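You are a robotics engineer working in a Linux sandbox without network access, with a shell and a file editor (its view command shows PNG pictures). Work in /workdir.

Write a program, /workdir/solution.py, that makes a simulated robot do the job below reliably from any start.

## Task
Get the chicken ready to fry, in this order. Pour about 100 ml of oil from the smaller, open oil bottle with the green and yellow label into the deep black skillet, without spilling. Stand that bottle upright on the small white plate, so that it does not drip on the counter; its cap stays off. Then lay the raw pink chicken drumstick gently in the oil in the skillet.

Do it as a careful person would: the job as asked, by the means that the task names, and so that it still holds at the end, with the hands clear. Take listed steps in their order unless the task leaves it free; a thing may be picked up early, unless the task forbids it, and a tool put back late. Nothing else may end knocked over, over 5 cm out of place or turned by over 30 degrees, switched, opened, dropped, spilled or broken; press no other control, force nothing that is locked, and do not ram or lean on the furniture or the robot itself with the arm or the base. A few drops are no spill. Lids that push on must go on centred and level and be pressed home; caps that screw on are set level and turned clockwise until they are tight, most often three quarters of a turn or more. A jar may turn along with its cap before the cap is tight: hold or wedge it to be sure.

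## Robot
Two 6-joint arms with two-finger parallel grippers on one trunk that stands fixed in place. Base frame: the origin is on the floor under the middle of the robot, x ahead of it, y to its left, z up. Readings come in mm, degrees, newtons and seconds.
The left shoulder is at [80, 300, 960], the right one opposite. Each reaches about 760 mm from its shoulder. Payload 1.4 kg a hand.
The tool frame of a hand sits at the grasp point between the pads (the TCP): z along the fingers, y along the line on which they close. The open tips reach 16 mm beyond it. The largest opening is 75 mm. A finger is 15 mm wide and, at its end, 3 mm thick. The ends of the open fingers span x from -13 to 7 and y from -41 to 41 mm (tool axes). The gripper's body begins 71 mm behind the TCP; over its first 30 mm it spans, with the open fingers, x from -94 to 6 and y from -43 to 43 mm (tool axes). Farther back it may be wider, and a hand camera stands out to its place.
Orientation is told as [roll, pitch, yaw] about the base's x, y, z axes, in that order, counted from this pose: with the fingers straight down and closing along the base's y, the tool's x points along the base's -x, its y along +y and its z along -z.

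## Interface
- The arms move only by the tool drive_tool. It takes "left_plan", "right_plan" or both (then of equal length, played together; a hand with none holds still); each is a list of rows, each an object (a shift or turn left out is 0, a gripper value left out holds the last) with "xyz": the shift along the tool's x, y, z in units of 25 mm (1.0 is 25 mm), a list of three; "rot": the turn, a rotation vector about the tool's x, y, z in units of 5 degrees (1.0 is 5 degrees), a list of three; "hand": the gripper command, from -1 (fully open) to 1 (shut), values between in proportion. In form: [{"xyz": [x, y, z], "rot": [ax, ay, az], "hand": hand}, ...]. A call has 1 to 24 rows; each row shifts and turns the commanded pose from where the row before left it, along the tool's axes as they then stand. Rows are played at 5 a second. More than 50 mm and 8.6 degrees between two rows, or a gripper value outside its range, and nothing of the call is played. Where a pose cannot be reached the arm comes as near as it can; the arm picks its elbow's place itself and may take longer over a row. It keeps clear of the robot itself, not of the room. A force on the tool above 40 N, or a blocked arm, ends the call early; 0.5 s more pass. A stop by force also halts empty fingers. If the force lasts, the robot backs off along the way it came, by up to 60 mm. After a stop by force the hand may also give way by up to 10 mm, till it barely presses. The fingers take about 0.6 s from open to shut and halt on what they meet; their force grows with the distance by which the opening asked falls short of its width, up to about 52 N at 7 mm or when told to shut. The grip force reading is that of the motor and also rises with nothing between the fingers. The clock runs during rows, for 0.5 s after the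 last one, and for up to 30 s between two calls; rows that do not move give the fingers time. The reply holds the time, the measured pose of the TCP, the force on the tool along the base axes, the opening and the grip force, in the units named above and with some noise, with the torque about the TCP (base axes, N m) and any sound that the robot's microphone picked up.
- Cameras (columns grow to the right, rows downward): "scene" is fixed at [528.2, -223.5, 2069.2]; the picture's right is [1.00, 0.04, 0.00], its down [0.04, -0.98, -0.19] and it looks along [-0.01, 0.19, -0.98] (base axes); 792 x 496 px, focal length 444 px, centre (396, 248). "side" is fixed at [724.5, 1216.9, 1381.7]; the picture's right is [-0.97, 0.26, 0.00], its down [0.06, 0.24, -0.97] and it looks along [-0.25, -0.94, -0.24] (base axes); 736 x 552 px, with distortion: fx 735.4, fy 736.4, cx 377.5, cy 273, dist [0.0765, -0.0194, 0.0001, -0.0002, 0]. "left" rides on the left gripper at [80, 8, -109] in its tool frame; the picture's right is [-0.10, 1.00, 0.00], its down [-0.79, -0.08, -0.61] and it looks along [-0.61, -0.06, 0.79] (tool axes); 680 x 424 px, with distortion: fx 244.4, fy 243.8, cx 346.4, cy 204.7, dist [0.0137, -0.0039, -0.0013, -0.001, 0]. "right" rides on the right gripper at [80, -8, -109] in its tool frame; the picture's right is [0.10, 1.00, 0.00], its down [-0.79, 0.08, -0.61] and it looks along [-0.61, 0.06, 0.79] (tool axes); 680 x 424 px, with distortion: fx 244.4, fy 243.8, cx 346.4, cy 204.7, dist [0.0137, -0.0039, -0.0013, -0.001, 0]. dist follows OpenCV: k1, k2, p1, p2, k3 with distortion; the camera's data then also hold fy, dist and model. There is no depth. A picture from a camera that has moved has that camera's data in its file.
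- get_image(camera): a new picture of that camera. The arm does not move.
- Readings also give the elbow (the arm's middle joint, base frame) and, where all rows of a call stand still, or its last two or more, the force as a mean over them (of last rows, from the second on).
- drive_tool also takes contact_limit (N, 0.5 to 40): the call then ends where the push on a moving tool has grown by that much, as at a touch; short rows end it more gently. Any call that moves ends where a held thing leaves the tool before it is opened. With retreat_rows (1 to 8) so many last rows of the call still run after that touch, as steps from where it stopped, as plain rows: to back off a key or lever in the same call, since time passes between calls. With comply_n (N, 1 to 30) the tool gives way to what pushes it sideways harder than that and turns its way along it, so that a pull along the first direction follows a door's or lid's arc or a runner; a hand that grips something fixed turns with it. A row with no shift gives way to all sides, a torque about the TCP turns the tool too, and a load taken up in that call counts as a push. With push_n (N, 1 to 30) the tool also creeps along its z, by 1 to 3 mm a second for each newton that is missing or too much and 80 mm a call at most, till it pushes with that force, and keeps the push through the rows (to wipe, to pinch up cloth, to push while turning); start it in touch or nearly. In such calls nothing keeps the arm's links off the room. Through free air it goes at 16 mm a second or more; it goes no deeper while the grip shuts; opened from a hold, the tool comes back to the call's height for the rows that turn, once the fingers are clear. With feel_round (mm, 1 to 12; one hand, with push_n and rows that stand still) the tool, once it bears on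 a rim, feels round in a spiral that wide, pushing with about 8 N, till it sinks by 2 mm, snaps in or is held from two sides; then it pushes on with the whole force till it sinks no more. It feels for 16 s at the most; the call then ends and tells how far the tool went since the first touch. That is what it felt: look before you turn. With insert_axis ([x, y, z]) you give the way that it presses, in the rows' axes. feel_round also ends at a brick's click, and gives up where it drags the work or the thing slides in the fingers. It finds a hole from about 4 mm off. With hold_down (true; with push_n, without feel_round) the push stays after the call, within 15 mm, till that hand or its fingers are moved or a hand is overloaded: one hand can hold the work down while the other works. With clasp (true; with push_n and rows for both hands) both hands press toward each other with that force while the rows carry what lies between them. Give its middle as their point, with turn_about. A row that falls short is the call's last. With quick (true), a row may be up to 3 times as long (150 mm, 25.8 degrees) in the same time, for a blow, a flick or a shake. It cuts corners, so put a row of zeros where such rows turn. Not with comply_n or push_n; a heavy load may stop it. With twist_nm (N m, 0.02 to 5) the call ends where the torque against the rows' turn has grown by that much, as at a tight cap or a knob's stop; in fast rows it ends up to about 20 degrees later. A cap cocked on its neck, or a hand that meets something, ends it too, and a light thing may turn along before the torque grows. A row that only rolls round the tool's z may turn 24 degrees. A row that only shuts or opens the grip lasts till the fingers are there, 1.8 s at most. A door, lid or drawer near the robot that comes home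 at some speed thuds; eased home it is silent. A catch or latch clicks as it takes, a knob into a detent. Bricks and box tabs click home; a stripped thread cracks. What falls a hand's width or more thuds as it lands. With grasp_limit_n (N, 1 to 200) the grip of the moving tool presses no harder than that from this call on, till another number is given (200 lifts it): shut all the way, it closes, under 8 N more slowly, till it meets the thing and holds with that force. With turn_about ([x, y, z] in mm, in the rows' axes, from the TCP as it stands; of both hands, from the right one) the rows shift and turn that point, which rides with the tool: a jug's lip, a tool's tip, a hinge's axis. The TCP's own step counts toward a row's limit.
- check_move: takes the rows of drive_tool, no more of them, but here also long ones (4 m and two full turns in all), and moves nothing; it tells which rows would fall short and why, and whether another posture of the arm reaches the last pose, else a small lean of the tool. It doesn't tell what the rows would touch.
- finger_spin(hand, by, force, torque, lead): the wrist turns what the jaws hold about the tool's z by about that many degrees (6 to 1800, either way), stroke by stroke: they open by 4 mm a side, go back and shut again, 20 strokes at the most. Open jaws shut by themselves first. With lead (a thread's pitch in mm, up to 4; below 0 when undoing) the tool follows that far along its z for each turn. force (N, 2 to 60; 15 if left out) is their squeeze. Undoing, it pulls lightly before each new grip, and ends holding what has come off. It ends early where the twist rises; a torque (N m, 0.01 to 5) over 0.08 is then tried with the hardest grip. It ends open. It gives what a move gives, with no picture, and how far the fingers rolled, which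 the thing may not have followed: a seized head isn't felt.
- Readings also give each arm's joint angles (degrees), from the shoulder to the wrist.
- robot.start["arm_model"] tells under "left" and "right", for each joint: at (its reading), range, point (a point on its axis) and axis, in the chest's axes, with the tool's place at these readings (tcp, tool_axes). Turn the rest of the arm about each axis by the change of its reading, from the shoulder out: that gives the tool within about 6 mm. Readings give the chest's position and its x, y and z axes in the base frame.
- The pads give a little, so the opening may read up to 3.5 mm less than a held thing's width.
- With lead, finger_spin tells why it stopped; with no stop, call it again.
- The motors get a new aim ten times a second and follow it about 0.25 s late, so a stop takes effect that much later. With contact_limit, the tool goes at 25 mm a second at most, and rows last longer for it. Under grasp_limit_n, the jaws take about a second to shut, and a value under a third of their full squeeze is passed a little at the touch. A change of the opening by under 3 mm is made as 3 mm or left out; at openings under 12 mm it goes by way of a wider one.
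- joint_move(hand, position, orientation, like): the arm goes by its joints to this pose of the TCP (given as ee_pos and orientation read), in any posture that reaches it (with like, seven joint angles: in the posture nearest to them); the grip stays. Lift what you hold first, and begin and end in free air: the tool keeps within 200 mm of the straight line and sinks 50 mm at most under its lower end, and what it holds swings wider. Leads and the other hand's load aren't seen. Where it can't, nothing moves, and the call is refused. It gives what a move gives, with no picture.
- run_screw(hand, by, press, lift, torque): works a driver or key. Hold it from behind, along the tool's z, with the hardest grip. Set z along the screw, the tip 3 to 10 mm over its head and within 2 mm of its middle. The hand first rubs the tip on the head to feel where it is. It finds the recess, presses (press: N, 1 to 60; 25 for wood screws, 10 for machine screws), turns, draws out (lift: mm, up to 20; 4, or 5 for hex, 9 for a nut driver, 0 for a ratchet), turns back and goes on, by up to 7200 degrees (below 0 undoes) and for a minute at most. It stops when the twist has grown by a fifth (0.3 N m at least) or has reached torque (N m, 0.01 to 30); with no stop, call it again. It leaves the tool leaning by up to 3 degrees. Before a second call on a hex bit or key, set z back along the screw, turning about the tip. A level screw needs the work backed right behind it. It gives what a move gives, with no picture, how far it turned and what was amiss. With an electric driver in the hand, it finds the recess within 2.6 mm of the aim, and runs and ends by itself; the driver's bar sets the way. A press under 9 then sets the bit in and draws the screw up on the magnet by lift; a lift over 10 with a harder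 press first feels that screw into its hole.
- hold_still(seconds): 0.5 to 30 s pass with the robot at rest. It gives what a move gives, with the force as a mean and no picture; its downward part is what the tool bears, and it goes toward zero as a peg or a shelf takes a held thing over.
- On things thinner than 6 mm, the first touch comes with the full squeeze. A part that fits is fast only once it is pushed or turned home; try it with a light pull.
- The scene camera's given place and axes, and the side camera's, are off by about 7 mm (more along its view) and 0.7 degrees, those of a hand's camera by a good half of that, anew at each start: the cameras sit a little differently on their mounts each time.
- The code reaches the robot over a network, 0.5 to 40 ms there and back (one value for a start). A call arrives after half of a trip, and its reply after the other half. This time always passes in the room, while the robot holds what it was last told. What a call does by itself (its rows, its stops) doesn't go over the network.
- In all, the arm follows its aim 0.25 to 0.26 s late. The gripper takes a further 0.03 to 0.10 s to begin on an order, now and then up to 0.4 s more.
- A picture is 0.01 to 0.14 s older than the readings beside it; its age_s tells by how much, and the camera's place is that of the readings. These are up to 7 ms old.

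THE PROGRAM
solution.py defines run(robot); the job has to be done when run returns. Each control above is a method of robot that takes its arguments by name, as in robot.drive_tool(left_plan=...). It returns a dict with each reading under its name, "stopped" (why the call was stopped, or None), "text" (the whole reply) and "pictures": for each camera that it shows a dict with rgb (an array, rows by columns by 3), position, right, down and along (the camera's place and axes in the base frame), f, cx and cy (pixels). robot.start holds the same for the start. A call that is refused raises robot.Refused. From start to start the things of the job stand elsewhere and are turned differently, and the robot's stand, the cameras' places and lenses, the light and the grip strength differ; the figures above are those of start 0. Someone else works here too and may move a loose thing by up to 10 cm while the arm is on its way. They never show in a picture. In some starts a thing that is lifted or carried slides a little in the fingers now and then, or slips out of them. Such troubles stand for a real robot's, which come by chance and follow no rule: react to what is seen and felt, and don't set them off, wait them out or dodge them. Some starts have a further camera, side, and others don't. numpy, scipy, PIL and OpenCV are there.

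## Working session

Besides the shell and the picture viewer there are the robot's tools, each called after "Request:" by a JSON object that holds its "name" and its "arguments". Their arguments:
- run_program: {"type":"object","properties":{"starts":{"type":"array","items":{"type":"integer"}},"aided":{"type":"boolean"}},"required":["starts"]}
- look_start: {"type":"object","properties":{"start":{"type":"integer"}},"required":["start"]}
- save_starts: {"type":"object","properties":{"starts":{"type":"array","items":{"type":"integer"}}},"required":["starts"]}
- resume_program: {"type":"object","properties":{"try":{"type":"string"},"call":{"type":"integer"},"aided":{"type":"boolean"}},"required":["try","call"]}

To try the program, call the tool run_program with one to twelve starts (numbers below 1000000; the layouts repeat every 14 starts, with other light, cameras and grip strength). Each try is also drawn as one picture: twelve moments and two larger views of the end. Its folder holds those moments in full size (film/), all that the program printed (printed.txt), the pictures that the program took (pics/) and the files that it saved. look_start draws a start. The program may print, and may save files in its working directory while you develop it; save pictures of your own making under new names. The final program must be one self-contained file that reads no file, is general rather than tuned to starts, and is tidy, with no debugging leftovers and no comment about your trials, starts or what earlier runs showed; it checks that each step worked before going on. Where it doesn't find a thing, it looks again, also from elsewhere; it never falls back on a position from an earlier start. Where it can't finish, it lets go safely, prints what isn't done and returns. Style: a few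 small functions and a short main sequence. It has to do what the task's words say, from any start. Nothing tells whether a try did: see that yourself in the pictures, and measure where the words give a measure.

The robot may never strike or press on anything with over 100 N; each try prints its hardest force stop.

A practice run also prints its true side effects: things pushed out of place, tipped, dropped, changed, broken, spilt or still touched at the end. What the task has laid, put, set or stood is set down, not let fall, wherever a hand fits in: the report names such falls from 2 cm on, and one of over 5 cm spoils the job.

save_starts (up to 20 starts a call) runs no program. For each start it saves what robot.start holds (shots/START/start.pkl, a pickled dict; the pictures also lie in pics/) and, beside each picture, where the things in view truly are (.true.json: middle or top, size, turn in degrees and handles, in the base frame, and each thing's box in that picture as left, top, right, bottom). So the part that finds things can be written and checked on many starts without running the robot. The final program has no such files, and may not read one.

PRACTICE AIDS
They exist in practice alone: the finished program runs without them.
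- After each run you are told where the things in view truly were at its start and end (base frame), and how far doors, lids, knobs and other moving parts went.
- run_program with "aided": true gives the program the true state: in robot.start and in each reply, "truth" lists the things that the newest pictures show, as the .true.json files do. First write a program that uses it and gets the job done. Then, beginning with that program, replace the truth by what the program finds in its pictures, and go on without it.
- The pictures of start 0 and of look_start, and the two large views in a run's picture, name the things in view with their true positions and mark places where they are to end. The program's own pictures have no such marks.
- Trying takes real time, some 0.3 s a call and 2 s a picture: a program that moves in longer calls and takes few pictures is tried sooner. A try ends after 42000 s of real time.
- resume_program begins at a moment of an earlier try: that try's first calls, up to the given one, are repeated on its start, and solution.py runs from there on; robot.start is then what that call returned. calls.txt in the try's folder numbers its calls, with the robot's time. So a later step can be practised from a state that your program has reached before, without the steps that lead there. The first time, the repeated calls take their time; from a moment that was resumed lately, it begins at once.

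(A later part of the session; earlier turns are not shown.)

View /workdir/runs/030_start311/film.png

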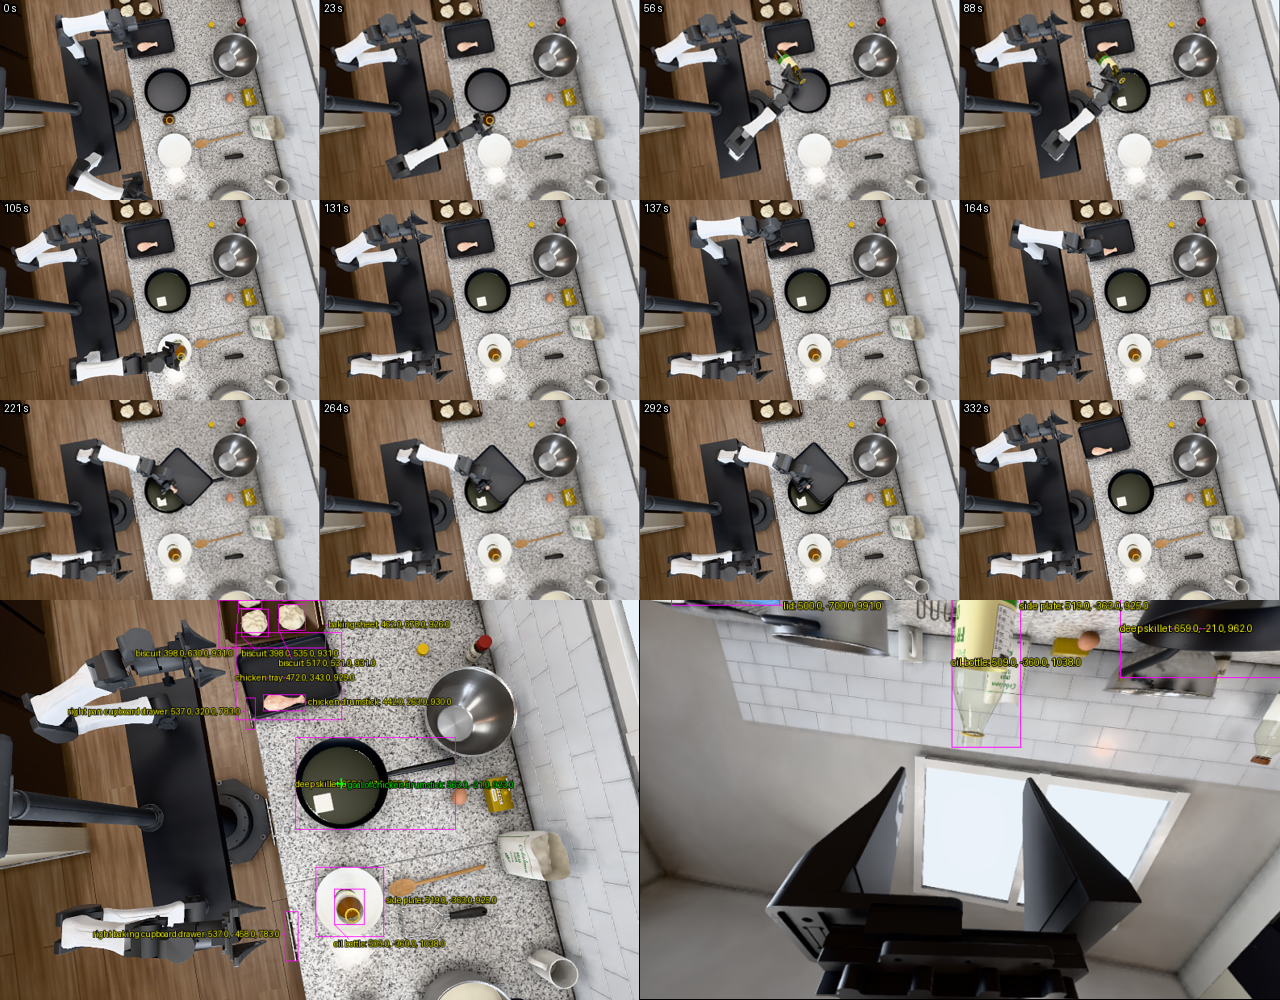

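```bash
cd /workdir; sed -n '1,560p' solution.py
```

```text
"""Pour 100 ml of oil into the skillet, stand the bottle on the plate, lay the drumstick in the oil.

Lengths are in mm and angles in degrees. A pose is a pair (position, 3 x 3 axes).
"""
import collections
import itertools

import cv2
import numpy as np
from scipy import ndimage, optimize
from scipy.spatial.transform import Rotation

X, Y, Z = np.eye(3)
FINGERS_DOWN = np.diag([-1.0, 1.0, -1.0])
SHOULDER, REACH = np.array([80, 300, 960.0]), 790

OIL_ML, NEAR_ENOUGH_ML = 100, 7
COUNTER_Z = 915
SKILLET_RADIUS, SKILLET_FLOOR_RADIUS, SKILLET_HEIGHT = 135, 114, 67
PLATE_RADIUS, PLATE_HEIGHT, PLATE_FLOOR = 100, 20, 8
DRUMSTICK_LENGTH, DRUMSTICK_MIDDLE = 128, 23
DRUMSTICK_WIDTHS = (32, 49, 52, 46, 35, 23, 21, 26)
MEAT_RADII = np.array([34, 26.5, 19])
BOTTLE_RADIUS, BOTTLE_SHOULDER, BOTTLE_HEIGHT = 35, 155, 233
LABEL_FOOT, GREEN_TOP, LABEL_TOP, RING_HEIGHT, RING_RADIUS = 45, 66, 130, 214, 16
BOTTLE_BORE = (2, 6, 150, 160, 177, 205, 233), (29, 33.2, 33.2, 32, 26, 13.2, 13)
GAUGE_GAIN, TILT_ERRORS = 1.08, np.arange(-8, 8, 0.1)
FINGER_EDGES = np.array([[(-15.8, 39.6, 15.3), (-46.6, 41, -20.6)], [(-0.4, 43.1, 26.6), (1.1, 46.6, 3)],
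                         [(1.6, 46, -2.4), (1.5, 57.5, -31.8)]])


class Unfinished(Exception):
    """The job cannot be carried on."""


    """A step went amiss and has to be begun anew."""


# ---------------------------------------------------------------- geometry

def unit(v):
    return v / np.linalg.norm(v, axis=-1, keepdims=True)


def turn(rotation_vector):
    return cv2.Rodrigues(np.radians(rotation_vector))[0]


def turn_vector(axes):
    return Rotation.from_matrix(axes).as_rotvec(degrees=True)


def heading(v):
    return np.degrees(np.arctan2(v[1], v[0]))


def circle(degrees):
    a = np.radians(degrees)
    return np.stack([np.cos(a), np.sin(a), np.zeros_like(a)], axis=-1)


def apart(a, b):
    """Distance on the level."""
    return np.linalg.norm((a - b)[..., :2], axis=-1)


def hand_axes(yaw, dip):
    """Tool axes with the fingers heading at yaw, pointing down by dip and closing on the level."""
    return turn(Z * yaw) @ turn(Y * (dip - 90)) @ FINGERS_DOWN


class View:
    """A picture together with its camera."""

    def __init__(self, picture):
        self.rgb = picture["rgb"].astype(np.float32)
        self.place = np.array(picture["position"], float)
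        self.axes = np.array([picture["right"], picture["down"], picture["along"]], float).T
        self.focal = np.array([picture["f"], picture.get("fy", picture["f"])])
        self.centre = np.array([picture["cx"], picture["cy"]]) - 0.5
        self.dist = np.array(picture.get("dist", np.zeros(5)), float)

    def project(self, points):
        v = (points - self.place) @ self.axes
        x, y = np.moveaxis(np.clip(v[..., :2] / np.maximum(v[..., 2:], 1), -2, 2), -1, 0)
        k1, k2, p1, p2, k3 = self.dist
        r = np.minimum(x * x + y * y, 3)
        gain = 1 + r * (k1 + r * (k2 + r * k3))
        bent = [x * gain + 2 * p1 * x * y + p2 * (r + 2 * x * x), y * gain + 2 * p2 * x * y + p1 * (r + 2 * y * y)]
        return np.stack(bent, axis=-1) * self.focal + self.centre

    def rays(self, pixels):
        flat = cv2.undistortPoints(((pixels - self.centre) / self.focal)[:, None], np.eye(3), self.dist)[:, 0]
        return unit(np.c_[flat, np.ones(len(flat))] @ self.axes.T)

    def colours(self, pixels):
        """Colours at a rows x columns x 2 array of pixels; NaN outside the picture."""
        return cv2.remap(self.rgb, pixels.astype(np.float32), None, cv2.INTER_LINEAR, borderValue=(np.nan,) * 3)


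# ---------------------------------------------------------------- finding things from above

Thing = collections.namedtuple("Thing", "place way", defaults=[None])


class Plan:
    """A picture redrawn as a map of the plane at some height over the counter, with the counter's colour as 1."""

    def __init__(self, view, height, near, cell=2.5):
        middle, half = ((450, 0), (550, 950)) if near is None else (near, (280, 280))
        xs, ys = (np.arange(m - h, m + h, cell) for m, h in zip(middle, half))
        self.cell, self.near = cell, near
        self.points = np.stack(np.broadcast_arrays(xs[:, None], ys, COUNTER_Z), axis=-1)
        self.rgb = np.nan_to_num(view.colours(view.project(self.points + Z * height))) / counter_colour(view)
        self.grey = self.rgb.mean(axis=2)

    def ring_mean(self, values, inner, outer, component=None):
        """Mean of the values over a ring round each cell, weighted by a component of the outward direction if asked."""
        steps = np.arange(-(outer // self.cell), outer // self.cell + 1) * self.cell
        offsets = np.meshgrid(steps, steps, indexing="ij")
        radius = np.hypot(*offsets)
        ring = (radius >= inner) & (radius <= outer)
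        kernel = ring / ring.sum() * (1 if component is None else offsets[component] / np.maximum(radius, 1))
        return cv2.filter2D(values.astype(np.float32), -1, kernel, borderType=cv2.BORDER_CONSTANT)

    def outline(self, values, radius, slope):
        """How much of the circle round each cell is an edge where the values rise outward, from -1 to 1."""
        rise = np.gradient(cv2.GaussianBlur(values, (0, 0), 0.8), self.cell)
        size = np.hypot(*rise) + slope
        return sum(self.ring_mean(rise[i] / size, radius - self.cell, radius + self.cell, i) for i in (0, 1))

    def possible(self, points):
        """Whether these points are within reach, and near the earlier sighting if there is one."""
        return (apart(np.abs(points), SHOULDER) < REACH) & (self.near is None or apart(points, self.near) < 135)

    def peak(self, score, least):
        """The best place, if it is good enough; less will do near an earlier sighting, as an arm may hide a part."""
        score = score * self.possible(self.points)
        best = np.unravel_index(np.argmax(score), score.shape)
        return Thing(self.points[best]) if score[best] >= least * (1 if self.near is None else 0.7) else None


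def roughness(grey, size):
    mean = cv2.blur(grey, (size, size))
    return np.sqrt(np.maximum(cv2.blur(grey * grey, (size, size)) - mean * mean, 0))


def counter_colour(view):
    """Mean colour of the speckled counter, which takes out the camera's gain and colour cast."""
    speckle = cv2.erode(roughness(view.rgb.mean(axis=2), 5), np.ones((15, 15), np.uint8))
    return np.median(cv2.blur(view.rgb, (9, 9))[speckle >= np.percentile(speckle, 90)], axis=0)


def find_skillet(view, near=None):
    """Middle of the black disc of the skillet's size."""
    plan = Plan(view, SKILLET_HEIGHT, near)
    wall = plan.ring_mean(plan.grey < 0.4, SKILLET_RADIUS - 15, SKILLET_RADIUS - 3)
    shade = cv2.GaussianBlur(np.minimum(plan.grey, 0.6), (0, 0), 2)
    skillet = plan.peak(wall * plan.outline(shade, SKILLET_RADIUS, 0.005), 0.42)
    return skillet and Thing(skillet.place, find_handle(view, skillet.place))


def find_handle(view, skillet):
    """Direction of the skillet's handle: a dark bar with a lighter ground on both sides."""
    ways = circle(np.arange(0, 360, 1.0))
    bars = skillet + Z * 76 + ways[:, None] * np.arange(170, 310, 5)[:, None]
    middle, one_side, other_side = (view.colours(view.project(bars + np.cross(Z, ways)[:, None] * shift)).mean(axis=2)
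                                    for shift in (0, -22, 22))
    contrast = np.log((np.minimum(one_side, other_side) + 10) / (middle + 10))
    return ways[np.argmax(ndimage.uniform_filter1d(np.nan_to_num(contrast).mean(axis=1), 4, mode="wrap"))]


def find_plate(view, near=None):
    """Middle of the smooth white disc of the small plate's size; unlike a patch of glare, it ends sharply."""
    plan = Plan(view, PLATE_HEIGHT, near)
    cream = cv2.blur(plan.grey - plan.rgb[..., 2], (5, 5))
    china = (plan.grey > 0.9) & (roughness(plan.grey, 5) < 0.04) & (cream < 0.05 * plan.grey)
    inside, outside = (plan.ring_mean(china, PLATE_RADIUS + out, PLATE_RADIUS + out + 12) for out in (-22, 2))
    rim, *beside = (plan.outline(-np.maximum(plan.grey, 0.7), PLATE_RADIUS + out, 0.005) for out in (-1, -14, 12))
    return plan.peak(np.sqrt(np.maximum(inside - outside, 0)) * (rim - np.max(beside, axis=0, initial=0)), 0.28)


def find_bottle(view, near=None, lifted=0):
    """The point of the counter under the open bottle's yellow neck ring."""
    plan = Plan(view, RING_HEIGHT + lifted, near, cell=1.5)
    light = plan.rgb[..., :2].min(axis=2)
    yellow = np.clip(light - plan.rgb[..., 2], 0, 1)
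    ridge = sum(sign * plan.outline(yellow + light / 2, RING_RADIUS - 2.5 * sign, 0.02) for sign in (1, -1)) / 2
    return plan.peak(ridge * plan.ring_mean(yellow > 0.2, RING_RADIUS - 1.5, RING_RADIUS + 1.5), 0.33)


def drumstick_fit(points, cell):
    """How badly a patch fits the drumstick's outline; the middle of its meat and the way to its bone."""
    middle = points.mean(axis=0)
    way = np.linalg.svd(points - middle, full_matrices=False)[2][0]
    way = way if (((points - middle) @ way) ** 3).sum() > 0 else -way
    along = (points - middle) @ way
    widths = np.histogram(along, len(DRUMSTICK_WIDTHS))[0] * cell ** 2 * len(DRUMSTICK_WIDTHS) / np.ptp(along)
    scale = widths.sum() / sum(DRUMSTICK_WIDTHS)
    misfit = (np.abs(np.log((widths / scale + 1) / DRUMSTICK_WIDTHS)).mean() * 2
              + abs(np.log(np.ptp(along) / DRUMSTICK_LENGTH)) + abs(np.log(scale)) / 2)
    return misfit, Thing(middle - 15 * way, way)


def find_drumstick(view, near=None):
    """The patch, light on a dark ground or else pink, that is most like a drumstick."""
    plan = Plan(view, DRUMSTICK_MIDDLE, near, cell=2 if near is None else 1)
    red, green, blue = np.moveaxis(cv2.GaussianBlur(plan.rgb, (0, 0), 1.5 / plan.cell), 2, 0)
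    light = [(red > level) & (red > 0.85 * blue) for level in (0.4, 0.7)]
    pink = [(red > 0.35) & (red > ratio * green) & (red > ratio * blue) for ratio in (1.06, 1.12)]
    fits = [(0.35, None)]
    for mask in light + pink:
        labels, _ = ndimage.label(ndimage.binary_opening(mask, iterations=round(3 / plan.cell)))
        for label, box in enumerate(ndimage.find_objects(labels), 1):
            if 80 < max(labels[box].shape) * plan.cell < 170 and plan.possible(plan.points[box].mean(axis=(0, 1))):
                patch = ndimage.binary_fill_holes(labels[box] == label)
                if green[box][patch].mean() < 1.45 * blue[box][patch].mean():
                    fits.append(drumstick_fit(plan.points[box][patch], plan.cell))
    return min(fits, key=lambda fit: fit[0])[1]


FINDERS = {"skillet": find_skillet, "plate": find_plate, "bottle": find_bottle, "drumstick": find_drumstick}


# ---------------------------------------------------------------- measuring with a hand camera

def fit_edges(view, edges, spread, reaches):
    """Fit the parameters of a model whose edges(parameters) are points on its edges and points just further along them.

    The parameters start at zero and are expected within their spread. Also gives the share of edges that were met.
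    """
    fitted = np.zeros(len(spread))
    for reach in reaches:
        on, further = map(view.project, edges(fitted))
        across, steps = unit(further - on)[:, ::-1] * (1, -1), np.arange(-reach - 2, reach + 2.1, 0.25)
        strips = np.sqrt(view.colours(on[:, None] + across[:, None] * steps[:, None]))
        rise = ndimage.gaussian_filter1d(strips, 3, axis=1, order=1, mode="nearest")
        strength = np.nan_to_num(np.linalg.norm(rise - 0.6 * rise.mean(axis=2, keepdims=True), axis=2))
        best = np.argmax(strength * np.exp(-(steps / (1.3 * reach)) ** 4), axis=1)
        clear = strength[np.arange(len(best)), best] > 0.035
        seen = on + across * steps[best, None]

        def misses(parameters):
            return np.r_[((view.project(edges(parameters)[0]) - seen) * across).sum(axis=1)[clear], parameters / spread / 2]

        fit = optimize.least_squares(misses, fitted, loss="cauchy", f_scale=reach / 4)
        fitted = fit.x
    return fitted, (np.abs(fit.fun[:clear.sum()]) < 1).sum() / len(clear)


def camera_shift(view, pose):
    """How far the hand camera sits from its given place, in tool axes, judged by the open fingers; None if unclear."""
    lines = np.array([np.linspace(*edge, 11) * (1, side, 1) for edge in FINGER_EDGES for side in (-1, 1)])
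    outline = np.array([np.vstack(lines[:, :-1]), np.vstack(lines[:, 1:])])

    def fit(guess):
        shift, met = fit_edges(view, lambda shift: pose[0] + (outline - guess - shift) @ pose[1].T, np.full(3, 4.0), (12, 5, 2))
        return met, guess + shift

    fits = [fit(np.array([up, aside, up])) for up in (-4, 0, 4) for aside in (-5, 0, 5)]
    met, shift = max(fits, key=lambda fit: fit[0])
    return shift if met > 0.6 else None


def guess_bottle(view, expected, axis):
    """Places that the bottle's foot may have: the expected one, and others from its green band or one side of it."""
    yield expected
    red, green, blue = np.moveaxis(cv2.GaussianBlur(view.rgb, (0, 0), 1), 2, 0)
    labels, _ = ndimage.label(ndimage.binary_closing(green > 1.15 * np.maximum(red, blue) + 6, iterations=3))
    level = unit(np.cross(axis, expected - view.place))
    ahead, far = np.cross(level, axis), np.linalg.norm(np.cross(axis, expected - view.place))
    for label in 1 + np.flatnonzero(np.bincount(labels.ravel())[1:] > 300):
        rays = view.rays(np.argwhere(labels == label)[:, ::-1])
        low, high = np.percentile(np.arctan2(rays @ level, rays @ ahead), (0.5, 99.5))
        rise = np.tan(np.arcsin(np.percentile(rays @ axis, (15, 85)))).mean()
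        half = np.arcsin(BOTTLE_RADIUS / far)
        for one, other in ((low, high), (low, low + 2 * half), (high - 2 * half, high)):
            middle, distance = (one + other) / 2, BOTTLE_RADIUS / np.sin((other - one) / 2 + 1e-6)
            foot = (view.place + distance * (np.cos(middle) * ahead + np.sin(middle) * level)
                    + axis * (rise * (distance - 0.85 * BOTTLE_RADIUS) - (LABEL_FOOT + GREEN_TOP) / 2))
            if np.linalg.norm(foot - expected) < 150:
                yield foot


def fit_bottle(view, guess, axis, sides_up_to, squash, reaches):
    """Share of the label's edges that were met, and the bottle's foot and axis."""
    def placed(change):
        leaning = turn(change[3:]) @ axis
        return guess + change[:3] + GREEN_TOP * (axis - leaning), leaning

    def edges(change):
        foot, up = placed(change)
        side = np.cross(up, view.place - foot)
        frame = np.array([np.cross(unit(side), up), unit(side) * squash, up])
        grazing = np.degrees(np.arccos(min(1, BOTTLE_RADIUS / np.linalg.norm(side))))
        flank = np.array(list(itertools.product((-grazing, grazing), np.arange(LABEL_FOOT + 2, sides_up_to - 2, 2))))
        arcs = np.array(list(itertools.product(np.arange(-54, 55, 4), (LABEL_FOOT, GREEN_TOP, LABEL_TOP))))
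        angle, height = np.vstack([flank, arcs]).T
        on = BOTTLE_RADIUS * circle(angle) + np.outer(height, Z)
        along = np.vstack([np.tile(Z, (len(flank), 1)), circle(arcs[:, 0] + 90)])
        return foot + on @ frame, foot + (on + along) @ frame

    change, met = fit_edges(view, edges, np.array([20, 20, 20, 5, 5, 5.0]), reaches)
    return met, placed(change)


def measure_bottle(view, expected, axis, sides_up_to=LABEL_TOP, squash=1):
    """Foot and axis of the bottle from the edges of its green and yellow label, or None."""
    best = 0.55, None
    for reaches, guess in itertools.product([(12, 6, 3, 2), (5, 3, 2)], guess_bottle(view, expected, axis)):
        best = max(best, fit_bottle(view, guess, axis, sides_up_to, squash, reaches), key=lambda fit: fit[0])
        if best[0] > 0.8:
            break
    return best[1]


def bore(height):
    """Inner radius of the bottle."""
    return np.interp(height, *BOTTLE_BORE)


def oil_volume(level_at):
    """Millilitres in the tilted bottle under a surface that is seen level_at(height) above its axis."""
    heights = np.arange(BOTTLE_BORE[0][0] + 0.5, BOTTLE_HEIGHT)[:, None]
    radius = bore(heights)
    share = np.clip(level_at(heights) / radius, -1, 1)
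    areas = radius ** 2 * (np.pi - np.arccos(share) + share * np.sqrt(1 - share ** 2))
    return GAUGE_GAIN * areas.sum(axis=0) / 1000


def measure_oil(view, foot, axis):
    """Read the oil line on the tilted bottle's near wall, on both sides of the label, with the camera below that line.

    The arm misreads its tilt, so for each error in TILT_ERRORS this gives how clear the line is, the millilitres
    under it and its height over the bottle's lip.
    """
    up = unit(Z - axis[2] * axis)
    near = np.cross(axis, up) * np.sign(np.cross(axis, up) @ (view.place - foot))
    levels, slopes, score = np.arange(-29, 29, 0.1), np.tan(np.radians(TILT_ERRORS) - np.arcsin(axis[2])), 0
    for heights, weight in ((np.arange(10, LABEL_FOOT - 2), 0.25), (np.arange(LABEL_TOP + 3, 170), 0.75)):
        depth = np.sqrt(np.maximum(bore(heights)[:, None] ** 2 - levels ** 2, 0))
        wall = foot + heights[:, None, None] * axis + levels[:, None] * up + depth[..., None] * near
        red, green, blue = np.moveaxis(view.colours(view.project(wall)), 2, 0)
        amber = np.clip((red + green - 2 * blue) / (red + green + 15), 0, 0.6)
        without_glare = np.maximum(amber, ndimage.grey_closing(np.nan_to_num(amber), (1, 60)))
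        edges = np.nan_to_num(-ndimage.gaussian_filter1d(without_glare, 7, axis=1, order=1, mode="nearest"))
        share = weight / max(np.isfinite(amber[:, len(levels) // 2]).sum(), 8)
        score += share * sum(np.interp(levels + slopes[:, None] * (height - LABEL_TOP), levels, edge, 0, 0)
                             for height, edge in zip(heights, edges))

    def level_at(height):
        return levels[score.argmax(axis=1)] + slopes * (height - LABEL_TOP)

    return score.max(axis=1), oil_volume(level_at), level_at(BOTTLE_HEIGHT) + bore(BOTTLE_HEIGHT)


def fit_meat(view, guess, yaw):
    """Share of the egg-shaped meat's outline that was met, leaving out the side toward the bone, and the meat's middle."""
    frame = turn(Z * yaw) * MEAT_RADII

    def edges(change):
        eye = np.linalg.solve(frame, view.place - guess - change)
        side = unit(np.cross(eye, X))
        ring = circle(np.arange(60, 306, 5)) @ [np.cross(side, unit(eye)), side, eye]
        outline = guess + change + (eye / (eye @ eye) + ring * np.sqrt(abs(1 - 1 / (eye @ eye)))) @ frame.T
        return outline[:-1], outline[1:]

    change, met = fit_edges(view, edges, np.full(3, 20.0), (16, 8, 4, 3))
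    return met, guess + change


def measure_meat(view, expected, yaw, within):
    """Middle of the drumstick's meat, if it shows so near to where it is expected."""
    offsets = itertools.product(np.linspace(-0.6, 0.6, 5) * within, repeat=2)
    fits = [fit_meat(view, expected + view.axes[:, :2] @ offset, yaw) for offset in offsets]
    fits = [(met, place) for met, place in fits if np.linalg.norm(place - expected) < within]
    return max([(0.55, None)] + fits, key=lambda fit: fit[0])[1]

# ---------------------------------------------------------------- the arms

# Joints: base yaw, shoulder, elbow and wrist pitch (each from the line of the link before), wrist yaw, roll.
JOINT_LOW, JOINT_HIGH = np.array([[-140, -84, 22, -85, -85, -114], [140, 114, 158, 85, 85, 114]])
SHOULDER_OUT, UPPER_ARM, FOREARM, WRIST_LINK = 20, 264, 252.2, 74
WRIST_TO_TCP = np.array([44, 0, 166.3])
TUCKED = np.array([10, -58, 116, 47, 0, 0])
LOOKS = ([(TUCKED + (outward, 0, 0, 0, 0, 0), ("scene", "scene")) for outward in (0, 50, -30)]
         + [(np.array([outward, -10, 58, 80, 0, 90]), ("left", "right")) for outward in (0, -25, 40)])

# Balls (x, y, z, radius) in tool axes that cover the open hand; the first FINGER_BALLS are the fingers' ends.
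HAND_BALLS = np.array([(x, y * sign, z, radius) for x, y, z, radius in
                       [(-1, 39, 9, 7), (-6, 42, -10, 12), (-5, 50, -35, 12), (-32, 42, -35, 12),
                        (-5, 54, -62, 14), (-40, 48, -65, 16), (-78, 42, -70, 16), (-10, 20, -75, 18)]
                       for sign in (-1, 1)]
                      + [(-76, 0, -92, 20), (-44, 0, -110, 33), (-44, 0, -140, 33), (-44, 0, -170, 42),
                         (86, 0, -126, 21), (55, 0, -126, 13), (25, 0, -126, 13)], float)
FINGER_BALLS = 4
BALL_RADII = np.r_[HAND_BALLS[:, 3], 36, 38, 36, 36, 36, 45]


def segment_distance(points, start, end):
    along = np.clip((points - start) @ (end - start) / np.sum((end - start) ** 2), 0, 1)
    return np.linalg.norm(points - start - along[..., None] * (end - start), axis=-1)


def eased(count):
    return (1 - np.cos(np.pi * np.arange(1, count + 1) / count)) / 2


class Arm:
    """One arm. Its soft joints leave the pose that is read apart from the aim that was commanded."""

    def __init__(self, robot, name):
        self.robot, self.name = robot, name
        self.side = 1 if name == "left" else -1
        self.base = SHOULDER * (1, self.side, 1) - SHOULDER_OUT * X
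        self.camera_shift = None
        self.read(robot.start)
        self.aim = self.pose

    def read(self, reply):
        self.place = np.array(reply[self.name + "_ee_pos"])
        self.axes = Rotation.from_euler("xyz", reply[self.name + "_orientation"], degrees=True).as_matrix() @ FINGERS_DOWN
        self.pose = self.place, self.axes
        self.opening = reply[self.name + "_grip_width"]

    def joints_for(self, places, axes):
        """Joint angles for any number of poses; a pose beyond reach gets an elbow below its range."""
        wrist = places - axes @ WRIST_TO_TCP - self.base
        yaw = np.arctan2(wrist[..., 1], wrist[..., 0])
        out = circle(np.degrees(yaw))
        ahead, aside = (np.einsum("...i,...ij->...j", v, axes) for v in (out, np.cross(Z, out)))
        pitch = (np.arctan2(ahead[..., 2], axes[..., 2, 2]) + 1) % (2 * np.pi) - 1
        reach = apart(wrist, 0) - SHOULDER_OUT - WRIST_LINK * np.sin(pitch)
        rise = wrist[..., 2] - WRIST_LINK * np.cos(pitch)
        cosine = (reach ** 2 + rise ** 2 - UPPER_ARM ** 2 - FOREARM ** 2) / (2 * UPPER_ARM * FOREARM)
        elbow = np.arccos(np.clip(cosine, -1, 1)) - np.maximum(cosine - 1, 0)
        shoulder = np.arctan2(reach, rise) - np.arctan2(FOREARM * np.sin(elbow), UPPER_ARM + FOREARM * np.cos(elbow))
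        return np.degrees(np.stack([yaw, shoulder, elbow, pitch - shoulder - elbow,
                                    np.arcsin(np.clip(-aside[..., 2], -1, 1)), np.arctan2(aside[..., 0], aside[..., 1])], -1))

    def posture(self, joints):
        """TCP places, tool axes and the middles of the covering balls for rows of joint angles."""
        yaw, pitches = joints[:, 0], np.cumsum(joints[:, 1:4], axis=1)
        upper, fore, link = (Rotation.from_euler("ZY", np.c_[yaw, p], degrees=True).as_matrix() for p in pitches.T)
        axes = link @ Rotation.from_euler("XZ", joints[:, 4:], degrees=True).as_matrix()
        elbow = self.base + SHOULDER_OUT * circle(yaw) + upper @ Z * UPPER_ARM
        wrist = elbow + fore @ Z * FOREARM + link @ Z * WRIST_LINK
        places = wrist + axes @ WRIST_TO_TCP
        hand = places[:, None] + HAND_BALLS[:, :3] @ axes.transpose(0, 2, 1)
        links = [wrist - link @ X * 55] + [elbow + fore @ (Z * FOREARM * t - X * 15) for t in np.linspace(1, 0, 5)]
        return places, axes, np.concatenate([hand, np.stack(links, axis=1)], axis=1)

    def drawn_in(self, place, axes, elbow=JOINT_LOW[2] - 5):
        """The pose, brought as much nearer as leaves the elbow bent: a stretched arm misreads forces and may lock."""
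        places = place - np.outer(range(300), circle(heading(place - self.base)))
        return places[np.argmax(self.joints_for(places, axes)[:, 2] > elbow)], axes

    def balls(self):
        return self.posture(self.joints_for(*self.pose)[None])[2][0]

    def look(self):
        view = View(self.robot.get_image(camera=self.name)["pictures"][self.name])
        if self.camera_shift is None and self.opening > 74:
            self.camera_shift = camera_shift(view, self.pose)
        if self.camera_shift is not None:
            view.place += self.axes @ self.camera_shift
        return view

    def wait(self, seconds):
        self.read(self.robot.hold_still(seconds=seconds))

    def drive(self, rows, aim, **options):
        reply = self.robot.drive_tool(**{self.name + "_plan": rows}, **options)
        self.read(reply)
        self.aim = self.pose if reply["stopped"] else aim
        if reply["stopped"]:
            raise Again(reply["stopped"])

    def command(self, aims, check=None):
        """Play these aims; check, if given, is called after every hand's breadth of the way."""
        rows, last = [], self.aim
        for count, (place, axes) in enumerate(itertools.starmap(self.drawn_in, aims), 1):
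            rows.append({"xyz": ((place - last[0]) @ last[1] / 25).tolist(),
                         "rot": (turn_vector(last[1].T @ axes) / 5).tolist()})
            last = place, axes
            if len(rows) == 24 or count == len(aims) or (check and np.linalg.norm(place - self.aim[0]) > 110):
                self.drive(rows, last)
                rows = []
                if check:
                    check()

    def glide(self, place, axes, speed=120, check=None):
        """Take the aim to a pose, on an arc round the arm's base, at no more than speed mm a second."""
        start, start_axes = self.aim
        sweep = heading(place - self.base) - heading(start - self.base)
        shift = turn(-Z * sweep) @ (place - self.base) - (start - self.base)
        twist = turn_vector(turn(-Z * sweep) @ axes @ start_axes.T)
        rows = max(8 * np.linalg.norm(place - start), 27 * (np.linalg.norm(twist) + abs(sweep))) / speed
        self.command([(self.base + turn(Z * sweep * t) @ (start - self.base + shift * t),
                       turn(Z * sweep * t) @ turn(twist * t) @ start_axes) for t in eased(int(rows) + 1)], check)

    def move(self, place, axes, speed=120, within=None, check=None):
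        """Bring the pose that is read to the one given, making up for the sag; with within, correct it that closely."""
        for _ in range(4):
            self.glide(self.aim[0] + place - self.place, self.aim[1] @ self.axes.T @ axes, speed, check)
            if within is None or (np.linalg.norm(place - self.place) < within
                                  and np.linalg.norm(turn_vector(axes @ self.axes.T)) < 1 + within / 8):
                return
            if np.linalg.norm(self.aim[0] - self.place) > 90:
                raise Again(f"the {self.name} arm does not follow")

    def close(self, force):
        self.drive([{"hand": 1}] + [{}] * 4, self.aim, grasp_limit_n=force)

    def open(self):
        self.drive([{"hand": -1}, {}], self.aim)


class Room:
    """Where the things are, as the scene camera last showed them, and how near the arms come to them."""

    def __init__(self, robot):
        self.robot = robot
        self.arms = [Arm(robot, "right"), Arm(robot, "left")]
        first = View(robot.start["pictures"]["scene"])
        self.seen = {name: thing for name, find in FINDERS.items() if (thing := find(first))}
        self.shift = np.zeros(3)

    def __getitem__(self, name):
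        """The place of a thing, corrected by what a hand has last learnt about the scene camera's error."""
        return self.seen[name].place + self.shift

    def view(self, camera="scene"):
        return View(self.robot.get_image(camera=camera)["pictures"][camera])

    def watch(self, *names):
        """Look again, and begin the step anew if one of these things shows up elsewhere."""
        view, moved = self.view(), []
        for name in names:
            thing = FINDERS[name](view, self.seen[name].place)
            if thing and apart(thing.place, self.seen[name].place) > 18:
                self.seen[name] = thing
                moved.append(name)
        if moved:
            raise Again(f"the {' and the '.join(moved)} moved")

    def clearance(self, arm, joints, floor=40, reaching=None):
        """For rows of joint angles, the least gap between the arm and all but what its fingers are reaching for."""
        balls = arm.posture(joints)[2]
        other = next(a for a in self.arms if a is not arm).balls()[FINGER_BALLS::2]
        elbow = balls[:, -1:]
        own = np.min([np.linalg.norm(balls - arm.base - (elbow - arm.base) * t, axis=2) for t in (-0.15, 0, 0.3, 0.6)], axis=0)
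        own[:, len(HAND_BALLS):] = np.inf
        ground = balls[..., 2] - COUNTER_Z - floor
        if reaching:
            ground[:, :2 * FINGER_BALLS] = np.inf
        gaps = [ground, own - 35, apart(balls, X * -20) - 40,
                (np.linalg.norm(balls[:, :, None] - other, axis=3) - BALL_RADII[FINGER_BALLS::2]).min(axis=2) - 20]
        if "skillet" in self.seen:
```

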